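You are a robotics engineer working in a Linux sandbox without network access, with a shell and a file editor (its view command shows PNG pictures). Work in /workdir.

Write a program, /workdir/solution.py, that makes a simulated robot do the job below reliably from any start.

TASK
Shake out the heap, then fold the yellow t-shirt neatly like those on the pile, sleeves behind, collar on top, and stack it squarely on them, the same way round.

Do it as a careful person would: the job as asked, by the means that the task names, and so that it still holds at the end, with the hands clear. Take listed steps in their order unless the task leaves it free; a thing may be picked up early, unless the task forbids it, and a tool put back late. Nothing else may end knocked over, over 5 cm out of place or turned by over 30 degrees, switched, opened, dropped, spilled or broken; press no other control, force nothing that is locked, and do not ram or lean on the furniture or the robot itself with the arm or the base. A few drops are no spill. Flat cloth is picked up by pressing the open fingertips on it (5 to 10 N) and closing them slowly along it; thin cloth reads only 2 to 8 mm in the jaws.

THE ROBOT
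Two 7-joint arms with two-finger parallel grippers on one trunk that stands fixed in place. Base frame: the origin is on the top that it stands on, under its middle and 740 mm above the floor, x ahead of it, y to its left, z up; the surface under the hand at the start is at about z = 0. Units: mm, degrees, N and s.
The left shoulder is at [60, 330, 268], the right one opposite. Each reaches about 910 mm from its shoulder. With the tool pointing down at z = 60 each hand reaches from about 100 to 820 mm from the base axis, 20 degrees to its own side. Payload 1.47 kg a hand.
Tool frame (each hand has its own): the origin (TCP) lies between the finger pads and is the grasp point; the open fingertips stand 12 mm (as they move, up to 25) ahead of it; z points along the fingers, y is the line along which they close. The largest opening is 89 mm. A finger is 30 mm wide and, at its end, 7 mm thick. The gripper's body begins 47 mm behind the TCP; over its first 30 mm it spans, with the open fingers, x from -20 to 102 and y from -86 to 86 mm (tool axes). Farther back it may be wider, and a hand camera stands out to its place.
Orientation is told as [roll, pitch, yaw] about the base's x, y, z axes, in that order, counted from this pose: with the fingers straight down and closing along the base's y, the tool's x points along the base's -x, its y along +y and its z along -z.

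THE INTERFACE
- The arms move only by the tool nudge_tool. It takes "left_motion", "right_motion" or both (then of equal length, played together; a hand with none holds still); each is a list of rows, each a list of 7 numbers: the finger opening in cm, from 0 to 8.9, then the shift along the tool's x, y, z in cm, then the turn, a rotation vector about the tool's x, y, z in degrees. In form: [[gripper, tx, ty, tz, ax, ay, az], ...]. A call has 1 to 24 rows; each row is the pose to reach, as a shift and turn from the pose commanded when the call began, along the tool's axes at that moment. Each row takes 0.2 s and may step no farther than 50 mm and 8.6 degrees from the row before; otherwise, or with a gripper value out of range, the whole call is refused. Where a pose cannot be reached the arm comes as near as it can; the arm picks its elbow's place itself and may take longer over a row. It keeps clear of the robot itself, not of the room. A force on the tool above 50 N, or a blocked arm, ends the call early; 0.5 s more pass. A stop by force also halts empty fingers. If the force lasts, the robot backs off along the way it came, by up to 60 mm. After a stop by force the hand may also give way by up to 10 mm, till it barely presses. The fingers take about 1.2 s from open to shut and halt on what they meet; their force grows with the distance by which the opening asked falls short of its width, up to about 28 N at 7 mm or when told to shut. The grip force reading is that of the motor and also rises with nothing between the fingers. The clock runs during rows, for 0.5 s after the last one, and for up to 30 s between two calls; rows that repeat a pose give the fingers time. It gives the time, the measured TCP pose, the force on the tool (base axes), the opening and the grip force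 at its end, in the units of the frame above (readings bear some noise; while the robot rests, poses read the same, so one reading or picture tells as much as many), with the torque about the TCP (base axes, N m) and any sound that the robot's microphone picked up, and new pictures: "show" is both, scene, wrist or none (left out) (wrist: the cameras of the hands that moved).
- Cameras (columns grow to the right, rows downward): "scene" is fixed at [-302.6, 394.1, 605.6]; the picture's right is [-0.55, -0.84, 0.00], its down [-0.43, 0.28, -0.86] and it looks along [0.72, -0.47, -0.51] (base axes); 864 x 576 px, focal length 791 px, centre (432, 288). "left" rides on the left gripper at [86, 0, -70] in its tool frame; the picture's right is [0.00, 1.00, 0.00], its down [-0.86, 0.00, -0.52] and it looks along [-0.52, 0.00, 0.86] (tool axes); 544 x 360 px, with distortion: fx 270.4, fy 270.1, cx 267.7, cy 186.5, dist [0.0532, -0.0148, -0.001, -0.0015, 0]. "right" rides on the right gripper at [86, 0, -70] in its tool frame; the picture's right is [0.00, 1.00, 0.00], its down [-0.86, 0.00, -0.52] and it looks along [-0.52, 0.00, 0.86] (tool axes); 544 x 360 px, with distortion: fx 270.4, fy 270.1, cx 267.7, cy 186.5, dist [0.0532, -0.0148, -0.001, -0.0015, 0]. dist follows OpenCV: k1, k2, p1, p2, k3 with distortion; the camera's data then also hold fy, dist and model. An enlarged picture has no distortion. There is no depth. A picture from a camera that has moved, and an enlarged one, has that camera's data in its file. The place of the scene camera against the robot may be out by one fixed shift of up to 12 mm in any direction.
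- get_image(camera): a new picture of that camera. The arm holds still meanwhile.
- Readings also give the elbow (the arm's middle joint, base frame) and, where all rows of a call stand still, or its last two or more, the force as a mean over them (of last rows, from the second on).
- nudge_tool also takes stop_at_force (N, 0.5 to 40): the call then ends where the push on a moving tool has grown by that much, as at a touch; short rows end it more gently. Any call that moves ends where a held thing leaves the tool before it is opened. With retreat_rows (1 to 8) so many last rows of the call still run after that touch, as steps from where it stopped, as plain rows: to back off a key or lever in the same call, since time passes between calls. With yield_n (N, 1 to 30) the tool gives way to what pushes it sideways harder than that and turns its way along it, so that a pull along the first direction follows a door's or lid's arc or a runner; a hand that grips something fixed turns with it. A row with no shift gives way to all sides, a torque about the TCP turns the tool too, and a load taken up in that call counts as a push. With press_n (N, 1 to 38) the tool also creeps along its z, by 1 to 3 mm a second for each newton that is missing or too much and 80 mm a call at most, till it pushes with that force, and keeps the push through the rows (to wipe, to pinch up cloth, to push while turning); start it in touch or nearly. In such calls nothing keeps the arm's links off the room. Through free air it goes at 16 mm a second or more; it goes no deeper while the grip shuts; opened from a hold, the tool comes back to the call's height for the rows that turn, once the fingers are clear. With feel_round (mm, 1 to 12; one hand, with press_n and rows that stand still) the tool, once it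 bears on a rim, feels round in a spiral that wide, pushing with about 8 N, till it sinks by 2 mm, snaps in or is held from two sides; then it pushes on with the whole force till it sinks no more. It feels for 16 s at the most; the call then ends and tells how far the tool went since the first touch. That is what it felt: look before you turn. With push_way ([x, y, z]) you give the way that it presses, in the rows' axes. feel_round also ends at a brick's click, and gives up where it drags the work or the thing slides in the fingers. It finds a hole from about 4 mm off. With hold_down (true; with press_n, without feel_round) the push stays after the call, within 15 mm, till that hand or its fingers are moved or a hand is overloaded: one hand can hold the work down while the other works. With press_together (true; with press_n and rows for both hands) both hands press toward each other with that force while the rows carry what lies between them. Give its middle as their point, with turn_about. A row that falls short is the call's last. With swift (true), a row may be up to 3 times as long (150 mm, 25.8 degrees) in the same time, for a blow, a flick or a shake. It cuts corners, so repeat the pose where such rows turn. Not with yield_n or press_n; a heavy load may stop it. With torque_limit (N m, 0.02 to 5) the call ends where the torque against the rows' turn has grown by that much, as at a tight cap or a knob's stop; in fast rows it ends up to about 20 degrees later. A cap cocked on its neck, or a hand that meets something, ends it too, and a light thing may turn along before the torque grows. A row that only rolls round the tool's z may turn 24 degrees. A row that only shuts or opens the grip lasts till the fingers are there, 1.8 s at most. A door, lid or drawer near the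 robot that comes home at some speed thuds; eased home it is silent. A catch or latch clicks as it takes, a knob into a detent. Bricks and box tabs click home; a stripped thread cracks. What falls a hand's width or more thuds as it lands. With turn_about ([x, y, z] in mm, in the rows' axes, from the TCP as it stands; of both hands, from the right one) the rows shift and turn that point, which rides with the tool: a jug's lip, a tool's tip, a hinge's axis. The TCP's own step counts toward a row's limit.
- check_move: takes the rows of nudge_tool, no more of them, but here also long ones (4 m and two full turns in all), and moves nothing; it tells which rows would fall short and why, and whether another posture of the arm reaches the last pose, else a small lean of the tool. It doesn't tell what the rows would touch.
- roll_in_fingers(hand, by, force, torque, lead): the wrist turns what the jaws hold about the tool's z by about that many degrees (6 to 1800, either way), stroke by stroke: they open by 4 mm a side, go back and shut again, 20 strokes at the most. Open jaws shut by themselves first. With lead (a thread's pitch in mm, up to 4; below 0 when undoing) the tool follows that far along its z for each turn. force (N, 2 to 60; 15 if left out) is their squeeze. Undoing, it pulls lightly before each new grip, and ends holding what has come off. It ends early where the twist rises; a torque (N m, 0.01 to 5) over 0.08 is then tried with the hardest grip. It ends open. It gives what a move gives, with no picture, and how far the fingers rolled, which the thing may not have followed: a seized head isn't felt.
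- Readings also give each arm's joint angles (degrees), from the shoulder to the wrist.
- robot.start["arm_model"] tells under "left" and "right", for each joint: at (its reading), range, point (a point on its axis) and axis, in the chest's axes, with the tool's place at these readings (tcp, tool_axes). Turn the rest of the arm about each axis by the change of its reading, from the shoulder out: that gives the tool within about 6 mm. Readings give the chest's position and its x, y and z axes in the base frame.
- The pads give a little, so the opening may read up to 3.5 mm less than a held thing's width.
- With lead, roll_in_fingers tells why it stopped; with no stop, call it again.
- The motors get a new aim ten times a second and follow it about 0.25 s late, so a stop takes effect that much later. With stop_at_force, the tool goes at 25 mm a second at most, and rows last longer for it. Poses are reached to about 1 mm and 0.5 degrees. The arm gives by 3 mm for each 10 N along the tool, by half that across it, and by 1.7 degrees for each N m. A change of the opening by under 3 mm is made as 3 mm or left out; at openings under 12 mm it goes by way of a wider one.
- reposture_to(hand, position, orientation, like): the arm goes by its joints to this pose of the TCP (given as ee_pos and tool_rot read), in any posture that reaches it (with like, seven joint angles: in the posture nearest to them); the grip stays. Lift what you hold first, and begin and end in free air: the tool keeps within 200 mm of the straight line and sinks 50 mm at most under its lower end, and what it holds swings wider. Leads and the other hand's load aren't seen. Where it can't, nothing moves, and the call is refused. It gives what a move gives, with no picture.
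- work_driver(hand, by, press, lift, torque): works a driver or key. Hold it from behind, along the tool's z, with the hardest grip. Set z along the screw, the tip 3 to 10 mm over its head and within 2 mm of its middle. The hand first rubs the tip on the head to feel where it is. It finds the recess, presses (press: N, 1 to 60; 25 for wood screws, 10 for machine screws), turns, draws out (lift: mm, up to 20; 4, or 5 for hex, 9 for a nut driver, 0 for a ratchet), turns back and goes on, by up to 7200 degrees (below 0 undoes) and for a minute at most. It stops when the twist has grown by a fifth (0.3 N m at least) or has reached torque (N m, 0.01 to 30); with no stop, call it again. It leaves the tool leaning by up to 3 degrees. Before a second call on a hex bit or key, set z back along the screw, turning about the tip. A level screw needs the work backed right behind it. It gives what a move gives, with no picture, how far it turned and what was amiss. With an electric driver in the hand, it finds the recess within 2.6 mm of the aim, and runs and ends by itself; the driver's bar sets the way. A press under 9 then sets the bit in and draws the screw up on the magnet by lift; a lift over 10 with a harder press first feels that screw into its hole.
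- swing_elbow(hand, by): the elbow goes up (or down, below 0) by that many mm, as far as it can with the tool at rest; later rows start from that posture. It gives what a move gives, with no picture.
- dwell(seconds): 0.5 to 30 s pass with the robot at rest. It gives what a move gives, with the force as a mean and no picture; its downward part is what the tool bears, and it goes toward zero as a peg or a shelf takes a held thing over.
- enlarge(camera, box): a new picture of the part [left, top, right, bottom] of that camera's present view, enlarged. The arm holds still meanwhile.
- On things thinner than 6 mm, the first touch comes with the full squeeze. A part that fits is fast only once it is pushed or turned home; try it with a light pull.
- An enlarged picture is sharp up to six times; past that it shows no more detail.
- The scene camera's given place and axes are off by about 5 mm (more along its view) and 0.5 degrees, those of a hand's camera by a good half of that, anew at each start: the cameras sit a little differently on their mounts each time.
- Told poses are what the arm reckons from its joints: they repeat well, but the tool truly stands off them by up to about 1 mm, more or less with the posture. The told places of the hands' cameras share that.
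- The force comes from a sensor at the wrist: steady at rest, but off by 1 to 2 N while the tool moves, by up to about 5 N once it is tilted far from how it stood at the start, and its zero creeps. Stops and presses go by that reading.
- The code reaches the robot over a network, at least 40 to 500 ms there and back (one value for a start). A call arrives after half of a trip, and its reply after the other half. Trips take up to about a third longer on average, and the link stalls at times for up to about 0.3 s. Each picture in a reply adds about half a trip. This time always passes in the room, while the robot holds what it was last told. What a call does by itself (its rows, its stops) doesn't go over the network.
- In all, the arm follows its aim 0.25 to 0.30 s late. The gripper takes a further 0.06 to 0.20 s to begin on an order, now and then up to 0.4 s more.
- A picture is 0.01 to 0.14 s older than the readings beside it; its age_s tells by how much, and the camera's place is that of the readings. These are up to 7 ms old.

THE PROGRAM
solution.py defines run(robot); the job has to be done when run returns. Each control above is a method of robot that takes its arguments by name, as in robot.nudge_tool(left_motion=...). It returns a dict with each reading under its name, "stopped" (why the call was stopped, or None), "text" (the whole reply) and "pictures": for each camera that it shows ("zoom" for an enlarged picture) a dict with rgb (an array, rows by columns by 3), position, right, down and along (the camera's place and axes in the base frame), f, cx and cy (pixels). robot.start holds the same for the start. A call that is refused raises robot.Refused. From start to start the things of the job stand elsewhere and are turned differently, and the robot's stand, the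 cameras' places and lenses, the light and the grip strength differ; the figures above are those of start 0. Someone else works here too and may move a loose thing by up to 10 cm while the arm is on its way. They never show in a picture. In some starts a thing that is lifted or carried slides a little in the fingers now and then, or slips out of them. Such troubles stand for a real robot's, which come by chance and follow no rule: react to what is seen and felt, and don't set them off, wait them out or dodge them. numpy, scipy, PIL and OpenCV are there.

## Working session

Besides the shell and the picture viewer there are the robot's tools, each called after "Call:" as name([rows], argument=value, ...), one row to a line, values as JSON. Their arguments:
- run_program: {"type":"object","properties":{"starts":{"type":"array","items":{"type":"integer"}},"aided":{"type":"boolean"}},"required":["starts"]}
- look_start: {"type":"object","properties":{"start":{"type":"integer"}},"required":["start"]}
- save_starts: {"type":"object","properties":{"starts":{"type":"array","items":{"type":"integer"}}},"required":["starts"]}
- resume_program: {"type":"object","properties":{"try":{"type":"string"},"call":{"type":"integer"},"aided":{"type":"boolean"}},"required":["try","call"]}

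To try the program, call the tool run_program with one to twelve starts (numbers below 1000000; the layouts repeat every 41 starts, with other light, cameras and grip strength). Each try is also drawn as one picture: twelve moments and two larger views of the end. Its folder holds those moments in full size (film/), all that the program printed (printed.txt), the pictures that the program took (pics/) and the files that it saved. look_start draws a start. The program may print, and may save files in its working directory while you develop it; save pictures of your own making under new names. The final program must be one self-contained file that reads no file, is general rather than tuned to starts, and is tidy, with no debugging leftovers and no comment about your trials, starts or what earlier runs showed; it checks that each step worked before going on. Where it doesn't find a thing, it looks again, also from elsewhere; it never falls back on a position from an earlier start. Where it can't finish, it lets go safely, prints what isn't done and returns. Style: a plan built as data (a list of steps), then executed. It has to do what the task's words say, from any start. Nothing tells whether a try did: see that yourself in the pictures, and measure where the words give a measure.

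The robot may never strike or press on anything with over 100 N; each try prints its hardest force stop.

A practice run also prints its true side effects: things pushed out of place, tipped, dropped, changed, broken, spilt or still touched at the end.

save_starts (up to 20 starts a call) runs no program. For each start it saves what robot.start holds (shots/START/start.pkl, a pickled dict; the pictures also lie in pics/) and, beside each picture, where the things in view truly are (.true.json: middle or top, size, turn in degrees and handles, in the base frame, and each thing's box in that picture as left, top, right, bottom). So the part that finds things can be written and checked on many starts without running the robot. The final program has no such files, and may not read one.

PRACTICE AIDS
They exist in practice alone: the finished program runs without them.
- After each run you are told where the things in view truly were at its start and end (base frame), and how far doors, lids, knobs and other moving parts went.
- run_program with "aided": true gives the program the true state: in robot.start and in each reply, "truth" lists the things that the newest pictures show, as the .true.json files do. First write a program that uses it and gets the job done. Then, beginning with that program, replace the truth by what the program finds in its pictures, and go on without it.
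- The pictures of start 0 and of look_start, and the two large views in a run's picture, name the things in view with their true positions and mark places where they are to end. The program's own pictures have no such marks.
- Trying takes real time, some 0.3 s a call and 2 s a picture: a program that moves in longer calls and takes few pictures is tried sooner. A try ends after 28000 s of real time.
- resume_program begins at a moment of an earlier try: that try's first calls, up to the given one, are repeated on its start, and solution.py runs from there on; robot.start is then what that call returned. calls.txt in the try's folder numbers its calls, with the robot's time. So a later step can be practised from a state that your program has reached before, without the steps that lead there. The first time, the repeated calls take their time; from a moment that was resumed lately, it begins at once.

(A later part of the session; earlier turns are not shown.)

```bash
cd /workdir; cat src/f_folder.py
```

```text
HANG_X = 310
SLEEVE_HANG, HEM_HANG = 410, 465

Flap = namedtuple("Flap", "edge crease landing")
Bite = namedtuple("Bite", "opening inset surface")
Lay = namedtuple("Lay", "start end high low lean")

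SLEEVE_LAYS = {1: Lay((110, 0), (450, 0), 375, 33, 0), -1: Lay((530, 0), (180, 0), 375, 33, 0)}
HEM_LAYS = {1: Lay((145, 0), (522, 0), 440, 50, 20), -1: Lay((511, 0), (116, 0), 440, 50, 20)}
SIDE_BITE, END_BITE = Bite(40, 12, 3), Bite(40, 42, 6)


def abreast(twists, middle, z, half, line=90, lean=(0, 0)):
    """Both hands holding the shirt, on a line that runs from the right one to the left one."""
    return {hand: eased(hand, Pose.at(np.add(middle, SIDE[hand] * half * heading(line)), z, twists[hand] + line, lean))
            for hand in HANDS}


def in_turn(*stations):
    return {hand: [station[hand] for station in stations] for hand in HANDS}


def lowering(twists, lay, half, line=90):
    """The stations at which a hanging shirt is drawn out on the table, the wrists leaning back over it at the end."""
    run = np.subtract(lay.end, lay.start)
    back = -lay.lean * unit(run)
    return [abreast(twists, lay.start, lay.high + 15, half, line),
            *(abreast(twists, lay.start + 0.96 * share * run, lay.high + (lay.low + 9 - lay.high) * share, half, line,
                      back * max(2 * share - 1, 0)) for share in np.linspace(0, 1, 5)),
            abreast(twists, lay.end, lay.low, half, line, back)]


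class Folder(Mover):
    """Shakes, lays, folds and carries the shirt with both hands."""

    def lifting(self, spots, closing, opening, slide=(0, 0)):
        """The stations of a pinch at these spots and just above it, and the hands' turn against their line."""
        pinches = {hand: self.pinch_pose(hand, spots[hand], closing, opening) for hand in HANDS}
        lifted = {hand: eased(hand, pose.but(xy=pose.xy + slide, z=110, grip=0)) for hand, pose in pinches.items()}
        line = wrap(angle_of(spots["left"] - spots["right"]), 90)
        return [pinches, lifted], {hand: pose.yaw - line for hand, pose in pinches.items()}

    def hang(self, spots, closing, opening, z, half, slide=(0, 0)):
        """Lifts the shirt by two spots till it hangs freely between the hands; returns their turn against their line."""
        stations, twists = self.lifting(spots, closing, opening, slide)
        ways = self.approach([in_turn(*stations, abreast(twists, (HANG_X, 0), z, half))])
        self.pinch({hand: way[0] for hand, way in ways.items()}, opening, slide)
        self.move({hand: way[1:] for hand, way in ways.items()})
        self.check_hold(HANDS)
        return {hand: way[-1].yaw - 90 for hand, way in ways.items()}

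    def shake_and_lay(self, twists, z, half, lay):
        """Shakes the hanging shirt and draws it out on the table."""
        hold = dict(self.pose)
        strokes = [(30, -50), (-30, 30), (30, -50), (-30, 30), (0, 0), (0, 0)]
        self.move({hand: [hold[hand].but(x=HANG_X + ahead, y=SIDE[hand] * half, z=z + up) for ahead, up in strokes]
                   for hand in HANDS}, step=140, swift=True)
        run = unit(np.subtract(lay.end, lay.start))
        options = [in_turn(*lowering(twists, lay._replace(start=lay.start + cut * run), half)) for cut in range(0, 200, 30)]
        if self.room(options[0]) < AMPLE_ROOM:
            for hand in HANDS:
                self.raise_elbow(hand)
        ways = next((ways for ways in options if self.room(ways) > 0), None)
        if ways is None:
            raise Setback("no room to lay the shirt out")
        self.move(ways, step=35)
        self.check_hold(HANDS)
        self.release()

    def shake_by_sleeves(self, patch, tips, direction):
        """Hangs the shirt taut between these tips, shakes it and lays it away from the robot (1) or toward it (-1)."""
        span = tips["left"] - tips["right"]
        spots = {hand: patch.inward(tips[hand], 24) for hand in HANDS}
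        twists = self.hang(spots, across(span), 44, SLEEVE_HANG, max(125, np.linalg.norm(span) / 2 - 35))
        self.play(self.divide(in_turn(abreast(twists, (HANG_X, 0), SLEEVE_HANG, 270)), 10, 7), stop_at_force=2)
        half = (self.pose["left"].y - self.pose["right"].y) / 2 - 5
        self.shake_and_lay(twists, SLEEVE_HANG, half, SLEEVE_LAYS[direction])

    def shake_by_hem(self, patch, direction):
        """Hangs the shirt by its hem, which lies in that direction along x, and lays it flat with the hem there again."""
        toward = np.array([direction, 0.0])
        corners = hem_corners(patch, toward)
        hem = unit(corners["left"] - corners["right"])
        inward = across(hem) * -np.sign(across(hem) @ toward)
        spots = {hand: patch.edge(corners[hand] - 22 * SIDE[hand] * hem + 60 * inward, -inward) + 15 * inward
                 for hand in HANDS}
        half = np.linalg.norm(spots["left"] - spots["right"]) / 2
        twists = self.hang(spots, inward, 40, HEM_HANG, half, slide=20 * inward)
        self.shake_and_lay(twists, HEM_HANG, half + 2, HEM_LAYS[direction])

    def turn_by_sleeves(self, patch, tips):
        """Lays the shirt down a quarter turn round; returns where each hand has left its sleeve."""
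        spots = {hand: patch.inward(tips[hand], 24) for hand in HANDS}
        stations, twists = self.lifting(spots, across(tips["left"] - tips["right"]), 44)
        plans = []
        for side in (1, -1):
            lay = Lay((HANG_X + 10, -150 * side), (HANG_X, 100 * side), 340, 33, 0)
            plans.append(in_turn(*stations, abreast(twists, (HANG_X + 10, 0), 370, 165),
                                 abreast(twists, (HANG_X + 10, -75 * side), 370, 165, 90 + 45 * side),
                                 *lowering(twists, lay, 165, 90 + 90 * side)))
        ways = self.approach(plans)
        self.pinch({hand: way[0] for hand, way in ways.items()}, 44)
        self.move({hand: way[1:] for hand, way in ways.items()}, step=35)
        self.check_hold(HANDS)
        self.release()
        return {hand: way[-1].xy for hand, way in ways.items()}

    def drag(self, spots, shift):
        """Draws the cloth along the table under the fingertips, which unrolls its trailing edge."""
        opening = 30
        ends = [{hand: self.pinch_pose(hand, spots[hand] + shift, heading(SIDE[hand] * line), opening) for hand in HANDS}
                for line in (90, 45, 135, 0)]
        ways = self.approach([{hand: [pose.but(xy=pose.xy - shift), pose] for hand, pose in poses.items()} for poses in ends])
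        self.press({hand: way[0] for hand, way in ways.items()}, [(share * shift, opening) for share in np.linspace(0, 1, 7)])
        self.release(opening)

    def fold(self, flaps, way, bite, draw=0):
        """Pinches two places on an edge, draws the cloth back that far and carries them that way over their creases."""
        opening, inset, surface = bite
        sweep = 35
        slide = way * opening / 2

        def arc(hand, flap, splay):
            spot = flap.edge + inset * way
            first = self.pinch_pose(hand, spot, way, opening, surface)
            poses = [self.touching(spot, surface, first.yaw, first.lean + splay, opening)]
            radius = (flap.crease - spot - slide) @ way
            for share in np.linspace(0, 1, 7):
                xy = spot + slide + way * (radius * (1 - np.cos(np.pi * share)) - draw)
                z = surface + share * (flap.landing - surface) + (0.8 * radius + 6) * np.sin(np.pi * share)
                poses.append(self.touching(xy, z, first.yaw, eased(hand, self.touching(xy, z, first.yaw, splay)).lean))
            return poses + [self.hover(hand, poses[-1].but(xy=poses[-1].xy + sweep * way, grip=36))]

        apart = across(way) * np.sign(across(way) @ (flaps[0].edge - flaps[1].edge))
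        orders = sorted((HANDS, HANDS[::-1]), key=lambda hands: -SIDE[hands[0]] * (apart[1] - apart[0] * way[1]))
        ways = self.approach([{hand: arc(hand, flap, sign * splay * apart) for hand, flap, sign in zip(hands, flaps, (1, -1))}
                              for hands in orders for splay in (0, 12)])
        self.pinch({hand: poses[0] for hand, poses in ways.items()}, opening, slide)
        self.move({hand: poses[1 if draw else 2:-1] for hand, poses in ways.items()}, step=25)
        self.check_hold(HANDS)
        self.release(36, sweep * way)

    def carry(self, patch, packet, pile, top):
        """Scoops up the packet by its fold, lets it hang and lays it on the pile, the fold coming down last."""
        lean, opening, depth, length, low = 45, 50, 22, PACKET_LENGTH, top + 16
        half, out = packet.width / 2 - 24, packet.along
        turn = wrap(pile.angle - packet.angle, 0, 180)
        fold, high = packet.place(packet.length / 2), top + length + 30
        end = pile.place(length / 2 - 26, 4)
        start = end - pile.along * (length + 12)
        letting_go = [(2, 1, 14), (5, 2, 20), (8, 3, 26), (11, 4, 32), (14, 5, 36), (17, 6, 36), (32, 12, 36), (34, 35, 36), (27, 100, 36)]

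        def way(hand, elbow_bound):
            side = SIDE[hand]

            def at(middle, z, turned=turn, lean=0, grip=0):
                ahead = heading(packet.angle + turned)
                xy, yaw = middle + side * (half + 3) * across(ahead), packet.angle + turned - 90
                pose = self.touching(xy, z, yaw, lean * ahead + 5 * side * across(ahead), grip)
                return self.touching(xy, z, yaw, eased(hand, pose, elbow_bound=elbow_bound).lean, grip)

            under = patch.edge(packet.place(0, side * half), out) - out * (depth + opening / 2 * np.cos(np.radians(lean)))
            scoop = self.touching(under, 2, packet.angle - 90, lean * out + 5 * side * across(out), opening)
            rise = [at(fold - 20 * out, 45, 0, lean), at(fold - 40 * out, 0.7 * length, 0, 30), at(fold - 30 * out, high, 0, 18)]
            fall = [at(start + (end - start) * share, low + (top + length - low) * (1 - share) * (1 + 0.3 * share))
                    for share in np.linspace(0, 1, 7)]
            off = [at(end + shift * pile.along, low + up, grip=grip) for shift, up, grip in letting_go]
            return [scoop, *rise, at(start, high), *fall, *off]

        plans = [{hand: way(hand, bound) for hand in HANDS} for bound in (ELBOW_BOUND - 38, ELBOW_BOUND)]
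        ways = self.approach(plans, breaks=[4])
        before = {hand: poses[0].but(xy=poses[0].xy + (depth + 12) * out) for hand, poses in ways.items()}
        self.move({hand: [pose.raised(60), pose.raised(20), pose] for hand, pose in before.items()})
        self.move({hand: poses[:1] for hand, poses in ways.items()}, step=10)
        self.move({hand: [pose.but(grip=0)] for hand, pose in self.pose.items()})
        self.check_hold(HANDS)
        self.move({hand: poses[1:4] for hand, poses in ways.items()}, step=25)
        for hand in HANDS:
            self.raise_elbow(hand)
        self.check_hold(HANDS)
        self.move({hand: poses[4:5] * 6 for hand, poses in ways.items()}, step=25)
        self.move({hand: poses[5:-len(letting_go)] for hand, poses in ways.items()}, step=25)
        self.check_hold(HANDS)
        self.move({hand: poses[-len(letting_go):] for hand, poses in ways.items()}, step=20)

    def gather(self, spot, side):
        """Lifts the cloth at this spot with one hand and draws it out across the bench, coming from that side."""
        hand = "left" if spot[1] > 0 else "right"
        self.stand_aside(OTHER[hand])
        plans = []
        for closing in heading(np.arange(0, 180, 45)).T:
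            pinch = self.pinch_pose(hand, spot, closing, 44)
            places = [(*spot, 200), (HANG_X, 0, 450), (420, 110 * side, 400), (220, -30 * side, 50)]
            plans.append({hand: [pinch, *(eased(hand, Pose(*place, pinch.yaw, 0, 0, 0)) for place in places)]})
        way = self.approach(plans)[hand]
        self.play(self.divide({hand: way[:1]}, 10, 7), stop_at_force=3)
        self.pinch({hand: self.pose[hand]}, 44)
        self.move({hand: way[1:]}, step=35)
        self.check_hold([hand])
        self.release()

    def let_go(self):
        """Puts down over the table whatever the hands hold, opens them and lifts them."""
        holding = [hand for hand in HANDS if not self.pose[hand].grip]
        shift = np.array([HANG_X, 0]) - np.mean([pose.xy for pose in self.pose.values()], axis=0)
        over = {hand: eased(hand, pose.but(xy=pose.xy + shift, lean=(0, 0))) for hand, pose in self.pose.items()}
        stages = [lambda: {hand: [pose.but(grip=max(pose.grip, 45))] for hand, pose in self.pose.items()},
                  lambda: {hand: [eased(hand, pose.but(z=max(pose.z, 160)))] for hand, pose in self.pose.items()}]
        if any(self.pose[hand].z > 110 for hand in holding):
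            stages.insert(0, lambda: {hand: [pose, eased(hand, pose.but(z=60))] for hand, pose in over.items()})
        for stage in stages:
            with suppress(Setback, self.robot.Refused):
                self.move(stage())
```

```bash
cd /workdir; cat src/a_arms.py src/d_hands.py
```

```text
"""Shakes out a heaped t-shirt, folds it and stacks it on a pile of folded ones.

Lengths are in mm, angles in degrees and forces in N, all in the base frame.
"""
from collections import namedtuple
from contextlib import suppress
from functools import partial

import cv2
import numpy as np
from scipy import ndimage, optimize
from scipy.spatial.transform import Rotation

HANDS = ("left", "right")
SIDE = {"left": 1, "right": -1}
OTHER = {"left": "right", "right": "left"}
SHOULDER = {hand: np.array([60.0, 330.0 * SIDE[hand]]) for hand in HANDS}
DOWN = np.diag([-1.0, 1.0, -1.0])
YAW_MIDDLE = 140
MAX_ROWS = 24
OPEN = 89
WORKPLACE_X = (-180, 630)


class Setback(Exception):
    """A step did not work; the shirt has to be looked at again."""


def heading(angle):
    return np.array([np.cos(np.radians(angle)), np.sin(np.radians(angle))])


def angle_of(vector):
    return np.degrees(np.arctan2(vector[1], vector[0]))


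def unit(vector):
    return np.asarray(vector, float) / max(np.linalg.norm(vector), 1e-9)


def across(vector):
    return np.array([-vector[1], vector[0]])


def wrap(angle, middle=0.0, period=360):
    return (angle - middle + period / 2) % period - period / 2 + middle


def finger_reach(opening):
    """How far the fingertips stand ahead of the TCP at this opening."""
    return np.sqrt(55.0**2 - ((opening - 18) / 2) ** 2) - 30


class Pose(namedtuple("Pose", "x y z yaw lean_x lean_y grip")):
    """A hand's pose: the lean tips the wrist toward that horizontal direction."""

    @classmethod
    def at(cls, xy, z, yaw, lean=(0, 0), grip=0):
        return cls(xy[0], xy[1], z, yaw, lean[0], lean[1], grip)

    @property
    def xy(self):
        return np.array(self[:2])

    @property
    def place(self):
        return np.array(self[:3])

    @property
    def lean(self):
        return np.array(self[4:6])

    @property
    def axes(self):
        tip = Rotation.from_rotvec([-self.lean_y, self.lean_x, 0], degrees=True)
        return (tip * Rotation.from_euler("z", self.yaw, degrees=True)).as_matrix() @ DOWN

    def but(self, xy=None, lean=None, **fields):
        if xy is not None:
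            fields.update(x=xy[0], y=xy[1])
        if lean is not None:
            fields.update(lean_x=lean[0], lean_y=lean[1])
        return self._replace(**fields)

    def raised(self, by):
        return self._replace(z=self.z + by)


class Arm:
    """One arm's geometry, to foresee its postures and the room that it takes up."""

    HAND_BALLS = np.array([[86, 0, -70, 27], [60, 0, -105, 15], [0, 28, -75, 38], [0, -28, -75, 38], [0, 0, -130, 50],
                           [0, 0, -195, 52], [0, 0, -262, 55], [0, 0, -25, 20], [0, 0, -25, 20]], float)
    ARM_RADII = [62, 52, 52, 58, 96]
    RADII = np.r_[HAND_BALLS[:, 3], ARM_RADII]

    def __init__(self, model, chest):
        self.zero, self.limits = np.array(model["at"]), np.array(model["range"])
        self.points = np.array(model["point"]) + chest
        self.spins = np.array([unit(axis) for axis in model["axis"]])
        self.skews = np.cross(np.eye(3), self.spins[:, None])
        self.tcp, self.tool = np.array(model["tcp"]) + chest, np.array(model["tool_axes"]).T

    def chain(self, joints):
        """The tool's place and axes, and each joint's point and axis."""
        turn, shift, points, spins = np.eye(3), np.zeros(3), [], []
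        for angle, point, spin, skew in zip(np.radians(joints - self.zero), self.points, self.spins, self.skews):
            points.append(turn @ point + shift)
            spins.append(turn @ spin)
            turn = turn @ (np.eye(3) + np.sin(angle) * skew + (1 - np.cos(angle)) * skew @ skew)
            shift = points[-1] - turn @ point
        return turn @ self.tcp + shift, turn @ self.tool, np.array(points), np.array(spins)

    def step(self, joints, goal_place, goal_axes, elbow_lift=0.0):
        """The least change of the joints toward a tool pose, with a swing that raises the elbow."""
        place, axes, points, spins = self.chain(joints)
        error = np.r_[(goal_place - place) / 1000, np.cross(axes.T, goal_axes.T).sum(0) / 2]
        rates = np.hstack([np.cross(spins, place - points) / 1000, spins]).T
        swing = elbow_lift * np.r_[np.cross(spins[:3], points[3] - points[:3])[:, 2] / 1000, np.zeros(4)]
        change = swing + rates.T @ np.linalg.solve(rates @ rates.T + 1e-5 * np.eye(6), error - rates @ swing)
        return joints + np.degrees(change), points, spins

    def elbow_raised(self, joints):
        place, axes = self.chain(joints)[:2]
        for _ in range(40):
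            joints = self.step(joints, place, axes, 2.0)[0]
        return joints

    def solve(self, joints, pose, elbow_lift=0.0):
        """The joints that reach a pose, starting from a rough guess."""
        for _ in range(30):
            change = self.step(joints, pose.place, pose.axes, elbow_lift)[0] - joints
            joints = joints + change * min(1, 15 / max(np.abs(change).max(), 1e-9))
        return joints

    def balls(self, joints, grip):
        """The middles of the balls that cover the hand, the forearm and the elbow."""
        place, axes, points, spins = self.chain(joints)
        hand = self.HAND_BALLS[:, :3].copy()
        hand[-2:, 1] = grip / 2 + 22, -grip / 2 - 22
        wrist, elbow = points[4], points[3]
        forearm = spins[4] * np.sign(spins[4] @ (elbow - wrist))
        return np.vstack([place + hand @ axes.T, wrist + np.outer([0, 90, 180, 270], forearm), elbow])

    def follow(self, joints, track):
        """The joints at a track's end, the balls that cover the arm along it, and its least distance from a stop."""
        balls, slack = [], np.inf
        for pose in track:
            goal = pose.axes
            joints = self.step(self.step(joints, pose.place, goal)[0], pose.place, goal)[0]
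            slack = min(slack, (joints - self.limits[:, 0]).min(), (self.limits[:, 1] - joints).min())
            balls.append(self.balls(joints, pose.grip))
        return joints, np.array(balls), slack


def fixed_balls():
    """The camera pole with its bracket, and the arms' feet and shoulders, as (x, y, z, radius)."""
    pole = [[0, 0, 20, 52], [35, 0, 65, 35]] + [[-0.25 * z, 0, 70 + z, 30] for z in range(0, 700, 50)]
    feet = [[*SHOULDER[hand], z, radius] for hand in HANDS for z, radius in ((30, 64), (110, 58), (190, 60), (268, 85))]
    return np.array(pole + feet, float)


def room_left(balls):
    """The least gap between the arms, and from them to the trunk, the table and the bounds of the workplace."""
    fixed, radii = fixed_balls(), Arm.RADII
    left, right = balls["left"], balls["right"]
    gaps = [(np.linalg.norm(left[:, :, None] - right[:, None], axis=3) - radii[:, None] - radii).min()]
    for arm in (left, right):
        hand = arm[:, :len(Arm.HAND_BALLS)]
        gaps += [(np.linalg.norm(hand[:, :, None] - fixed[:, :3], axis=3) - Arm.HAND_BALLS[:, 3:] - fixed[:, 3]).min(),
                 (arm[..., 0] - radii).min() - WORKPLACE_X[0], WORKPLACE_X[1] - (arm[..., 0] + radii).max(),
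                 (hand[:, 0, 2] - radii[0]).min()]
    return min(gaps)


class Arms:
    """Moves the hands along way points given in the base frame."""

    def __init__(self, robot):
        self.robot = robot
        self.reply = robot.start
        self.arm = {hand: Arm(robot.start["arm_model"][hand], robot.start["chest position"]) for hand in HANDS}
        self.pose = {}
        for hand in HANDS:
            width = self.width(hand)
            self.read_pose(hand, YAW_MIDDLE * SIDE[hand], min(width, OPEN) if width > 20 else 0)

    def width(self, hand):
        return self.reply[hand + "_width"]

    def read_pose(self, hand, yaw_near, grip):
        """Takes the commanded pose from the readings, allowing for the arm's give."""
        axes = Rotation.from_euler("xyz", self.reply[hand + "_tool_rot"], degrees=True).as_matrix() @ DOWN
        place = np.array(self.reply[hand + "_ee_pos"], float)
        force = np.array(self.reply[hand + "_force"], float)
        if np.linalg.norm(force) > 4:
            place -= 0.15 * (force + axes[:, 2] * (force @ axes[:, 2]))
        lean = -unit(axes[:2, 2]) * np.degrees(np.arccos(np.clip(-axes[2, 2], -1, 1)))
        spin = Pose(0, 0, 0, 0, *lean, 0).axes @ DOWN
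        yaw = angle_of((spin.T @ axes @ DOWN)[:2, 0])
        self.pose[hand] = Pose(*place, wrap(yaw, yaw_near), *lean, grip)

    def joints(self, hand):
        return np.array(self.reply[hand + "_joint angles"], float)

    def rows(self, hand, poses):
        start, rows, last = self.pose[hand], [], np.zeros(3)
        back = start.axes.T
        for pose in poses:
            turn = Rotation.from_matrix(back @ pose.axes).as_rotvec(degrees=True)
            last = min(turn, turn - 360 * unit(turn), key=lambda option: np.linalg.norm(option - last))
            rows.append([float(pose.grip) / 10, *(back @ (pose.place - start.place) / 10).tolist(), *last.tolist()])
        return rows

    def divide(self, ways, step, turn, starts=None):
        """Cuts the hands' way points into rows that they pass together."""
        tracks = {hand: [(starts or self.pose)[hand]] for hand in ways}
        for goals in zip(*ways.values()):
            legs = [(np.array(tracks[hand][-1]), np.array(goal)) for hand, goal in zip(ways, goals)]
            count = max(max(np.linalg.norm((b - a)[:3]) / step, np.linalg.norm((b - a)[3:6]) / turn) for a, b in legs)
            count = max(1, int(np.ceil(count)))
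            for hand, (a, b) in zip(ways, legs):
                tracks[hand] += [Pose(*(a + (b - a) * k / count)[:6], b[6]) for k in range(1, count + 1)]
        return {hand: track[1:] for hand, track in tracks.items()}

    def room(self, *stages, postures=None):
        """The least gap on these ways, with the elbows raised between stages; a joint near its stop counts as one.

        A hand with a posture, (pose, joints), starts from there.
        """
        poses, joints, gaps = dict(self.pose), {hand: self.joints(hand) for hand in HANDS}, []
        for hand, posture in (postures or {}).items():
            poses[hand], joints[hand] = posture
        for number, ways in enumerate(stages):
            tracks, balls = self.divide(ways, 45, 14, poses), {}
            for hand in HANDS:
                if number and hand in ways:
                    joints[hand] = self.arm[hand].elbow_raised(joints[hand])
                track = tracks.get(hand, [poses[hand]])
                joints[hand], balls[hand], slack = self.arm[hand].follow(joints[hand], track)
                poses[hand] = track[-1]
                gaps += [12 + 2 * slack] if hand in ways else []
            gaps.append(room_left(balls))
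        return min(gaps)

    def raise_elbow(self, hand):
        arm, joints = self.arm[hand], self.joints(hand)
        if np.linalg.norm(arm.chain(arm.elbow_raised(joints))[2][3] - arm.chain(joints)[2][3]) > 25:
            self.reply = self.robot.swing_elbow(hand=hand, by=200)
            self.read_pose(hand, self.pose[hand].yaw, self.pose[hand].grip)

    def reachable(self, ways):
        tracks = self.divide(ways, 1e4, 60)
        motion = {hand + "_motion": self.rows(hand, track) for hand, track in tracks.items()}
        try:
            return "fall short" not in self.robot.check_move(**motion)["text"]
        except self.robot.Refused:
            return False

    def play(self, tracks, **options):
        motion = {hand + "_motion": self.rows(hand, track) for hand, track in tracks.items()}
        self.reply = self.robot.nudge_tool(**motion, **options)
        for hand, track in tracks.items():
            self.read_pose(hand, track[-1].yaw, track[-1].grip)

    def move(self, ways, step=45, turn=7.5, show="none", **options):
        """Follows the way points; raises Setback if the hands do not get there."""
        tracks = self.divide(ways, step, turn)
        count = len(next(iter(tracks.values())))
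        for part in np.array_split(np.arange(count), -(-count // MAX_ROWS)):
            piece = {hand: track[part[0]:part[-1] + 1] for hand, track in tracks.items()}
            shown = show if part[-1] == count - 1 else "none"
            self.play(piece, show=shown, **options)
            if "left the tool" in (self.reply["stopped"] or "") and all(track[-1].grip for track in piece.values()):
                self.play(self.divide({hand: track[-1:] for hand, track in piece.items()}, step, turn), show=shown, **options)
            if self.reply["stopped"]:
                raise Setback(self.reply["stopped"])
            for hand, track in piece.items():
                if np.linalg.norm(self.pose[hand].place - track[-1].place) > 10:
                    raise Setback(f"the {hand} hand did not reach its place")


PINCH_FORCE = 8
AMPLE_ROOM = 18
SHOULDER_TURN = 70
LONGEST_SPAN = 615
ELBOW_BOUND = -35


def wrist_and_elbow(hand, pose):
    """Roughly how far the wrist is from the shoulder's axis and from the shoulder, and the elbow's x."""
    tool = pose.axes[:, 2]
    flange = pose.place - 269 * tool - [*SHOULDER[hand], 268]
    out = np.array([*unit(flange[:2]), 0])
    wrist = flange - 76 * unit(np.cross(tool, np.cross(out, tool)))
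    radius, span = wrist @ out, np.linalg.norm(wrist)
    bend = np.arccos(np.clip((298**2 + span**2 - 351**2) / (2 * 298 * span), -1, 1))
    return radius, span, SHOULDER[hand][0] + out[0] * 298 * np.cos(np.arctan2(wrist[2], radius) + bend)


def eased(hand, pose, way=(1.0, 0.0), elbow_bound=ELBOW_BOUND):
    """The pose, leant along that line just enough for the arm to be neither cramped nor stretched."""
    way = np.asarray(way) * (1 if (pose.xy - SHOULDER[hand]) @ way >= 0 else -1)
    stretched = wrist_and_elbow(hand, pose)[1] > LONGEST_SPAN
    for lean in range(0, 44, 2):
        leant = pose.but(lean=pose.lean + lean * (-way if stretched else way))
        radius, span, elbow_x = wrist_and_elbow(hand, leant)
        if radius > 145 and elbow_x > elbow_bound and span <= LONGEST_SPAN:
            break
    return leant


def wrist_turn(hand, pose):
    """The last joint's turn from its stop, 0 to 360."""
    out = (pose.place - 269 * pose.axes[:, 2])[:2] - SHOULDER[hand]
    return (pose.yaw - angle_of(out)) * SIDE[hand]


def wound(hand, way, period=180):
    """The way with each further half or whole turn of the jaws that the wrist allows."""
    ways = [[pose.but(yaw=pose.yaw + period * k) for pose in way] for k in range(-4, 5)]
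    return [way for way in ways if all(8 < wrist_turn(hand, pose) < 352 for pose in way)]


def staged(ways, breaks):
    """The ways cut before these way points, where the elbows are to be raised."""
    cuts = [0, *breaks, None]
    return [{hand: way[start:end] for hand, way in ways.items()} for start, end in zip(cuts, cuts[1:])]


def camera_gap(ways):
    """A quick measure of the room between each hand's camera and the other hand."""
    gaps = []
    for poses in zip(*ways.values()):
        cameras = [pose.place + pose.axes @ [86, 0, -70] for pose in poses]
        bodies = [pose.place + pose.axes @ [0, 0, -70] for pose in poses]
        gaps += [np.linalg.norm(cameras[0] - cameras[1]) - 54]
        gaps += [np.linalg.norm(camera - body) - 65 for camera, body in zip(cameras, bodies[::-1])]
    return min(gaps)


class Hands(Arms):
    """Cloth handling with one hand or both."""

    def routes(self, goals):
        """Ways through free air to these poses: straight, or turning the hands while they are well apart."""
        def apart(hand, like, x=None):
            x = np.clip(like.x, 210, 450) if x is None else x
            return eased(hand, Pose.at((x, 170 * SIDE[hand]), 260, like.yaw, grip=goals[hand].grip))

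        now = self.pose
        yield {hand: [goal] for hand, goal in goals.items()}
        yield {hand: [apart(hand, goal), goal] for hand, goal in goals.items()}
        yield {hand: [apart(hand, now[hand]), goal] for hand, goal in goals.items()}
        yield {hand: [apart(hand, now[hand]), apart(hand, now[hand], 345), apart(hand, goal, 345), apart(hand, goal), goal]
               for hand, goal in goals.items()}

    def roomiest(self, options, stages_of=lambda option: [option]):
        """The first option with ample room, else the one with the most; None if all are too tight."""
        rated = []
        for option in options:
            stages = stages_of(option)
            rated.append((self.room(*stages), option))
            if rated[-1][0] >= AMPLE_ROOM and self.reachable(stages[0]):
                return option
        rated = sorted((pair for pair in rated if 0 < pair[0] < AMPLE_ROOM), key=lambda pair: -pair[0])
        return next((option for _, option in rated[:6] if self.reachable(stages_of(option)[0])), None)

    def travel(self, route, **options):
        """Moves empty hands through free air."""
        self.move({hand: way + way[-1:] for hand, way in route.items()}, step=60, turn=14, swift=True, **options)

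    def go_to(self, goals, **options):
        route = self.roomiest(self.routes(goals))
        if route is None:
            for hand in goals:
                self.raise_elbow(hand)
            route = self.roomiest(self.routes(goals))
        if route is None:
            raise Setback("no free way for the arms")
        self.travel(route, **options)

    def approach(self, plans, breaks=()):
        """Brings the hands over the start of the best of these plans, and returns it with its turn of the jaws."""
        def stages(option):
            route, ways = option
            first, *rest = staged(ways, breaks)
            return [{hand: route[hand] + way for hand, way in first.items()}, *rest]

        def options():
            for plan in plans:
                turned = [{}]
                for hand, way in plan.items():
                    turned = [{**ways, hand: option} for ways in turned for option in wound(hand, way)]
                for ways in turned:
                    if len(ways) == 1 or camera_gap(ways) > 0:
                        for route in self.routes({hand: self.hover(hand, way[0]) for hand, way in ways.items()}):
                            yield route, ways

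        best = self.roomiest(options(), stages)
        if best is None:
            raise Setback("out of reach")
        self.travel(best[0])
        return best[1]

    def upright(self, hand, pose, shoulder_turn=None):
        """The joints that reach a pose with the elbow at its highest, or with the shoulder turned as given."""
        bearing = -SIDE[hand] * angle_of((pose.place - 269 * pose.axes[:, 2])[:2] - SHOULDER[hand])
        joints = self.arm[hand].solve(np.array([bearing, 10, 0, 100, 0, 90, wrist_turn(hand, pose) - 180]), pose, 1.0)
        if shoulder_turn is None:
            return joints
        return self.arm[hand].solve(joints + (shoulder_turn - joints[0]) * np.array([1, 0, -1, 0, 0, 0, 0]), pose)

    def swing_room(self, hand, joints):
        """The least gap while the arm goes by its joints to that posture."""
        way = np.linspace(self.joints(hand), joints, 12)[1:]
        other = OTHER[hand]
        return room_left({hand: np.array([self.arm[hand].balls(stop, OPEN) for stop in way]),
                          other: self.arm[other].balls(self.joints(other), OPEN)[None]})

    def swing(self, hand, pose, joints):
        """Takes an empty hand to a pose by way of its joints."""
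        turn = Rotation.from_matrix(pose.axes @ DOWN).as_euler("xyz", degrees=True)
        try:
            self.reply = self.robot.reposture_to(hand=hand, position=pose.place.tolist(), orientation=turn.tolist(),
                                                 like=joints.tolist())
        except self.robot.Refused as refusal:
            raise Setback(str(refusal)) from refusal
        self.read_pose(hand, pose.yaw, self.pose[hand].grip)

    def square_elbows(self):
        """Brings the arms back to the posture in which the elbows give way sideways, not backward."""
        for hand in HANDS:
            if abs(self.joints(hand)[0] - SHOULDER_TURN) > 14:
                self.swing(hand, self.pose[hand], self.upright(hand, self.pose[hand], SHOULDER_TURN))

    @staticmethod
    def touching(xy, surface, yaw, lean=(0, 0), opening=0):
        """The pose in which the fingertips meet a level surface at this place."""
        pose = Pose.at(xy, 0, yaw, lean, opening)
        axes = pose.axes
        tips = axes[:, 2] * finger_reach(opening)
        drop = abs(axes[2, 0]) * 15 + abs(axes[2, 1]) * (opening / 2 + 7)
        return pose.but(xy=pose.xy - tips[:2], z=surface - tips[2] + drop)

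    def pinch_pose(self, hand, xy, closing, opening=40, surface=3):
        """Fingertips on the cloth at this place, closing along that line."""
        yaw = angle_of(closing) - 90
        lean = eased(hand, self.touching(xy, surface, yaw, opening=opening), across(unit(closing))).lean
        return self.touching(xy, surface, yaw, lean, opening)

    @staticmethod
    def hover(hand, pose):
        return eased(hand, pose.raised(85))

    def press(self, poses, strokes):
        """Presses the open fingertips on the cloth and keeps them pressed through these (shift, opening) pairs."""
        self.move({hand: [pose.raised(25), pose.raised(4)] for hand, pose in poses.items()}, step=35)
        self.play({hand: [pose, pose, *(pose.but(xy=pose.xy + shift, grip=grip) for shift, grip in strokes)]
                   for hand, pose in self.pose.items() if hand in poses}, press_n=PINCH_FORCE)

    def pinch(self, poses, opening, slide=(0, 0)):
        """Closes the fingers slowly along the cloth; a slide of half the opening keeps one finger in its place."""
        grips = [*range(opening - 4, 11, -4), 0, 0]
        self.press(poses, [(np.multiply(slide, 1 - grip / opening), grip) for grip in grips])
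        self.check_hold(poses)

    def check_hold(self, hands):
        for hand in hands:
            if self.width(hand) < 0.4:
                raise Setback(f"the {hand} hand holds nothing")

    def release(self, opening=45, sweep=(0, 0)):
        """Opens both hands and lifts them off; with a sweep they first brush the edge that they held flat."""
        self.move({hand: [self.pose[hand].but(grip=opening)] for hand in HANDS})
        swept = {hand: pose.but(xy=pose.xy + sweep) for hand, pose in self.pose.items()}
        options = [{hand: [pose, pose.but(xy=pose.xy + 0.2 * np.asarray(sweep)).raised(25),
                           self.hover(hand, pose.but(xy=pose.xy + [3 * ahead, 0], lean=pose.lean + [ahead, 0]))]
                    for hand, pose in swept.items()} for ahead in (0, 10, 20)]
        self.move(max(options, key=lambda ways: min(self.room(ways), AMPLE_ROOM)), step=18 if np.any(sweep) else 45)
```

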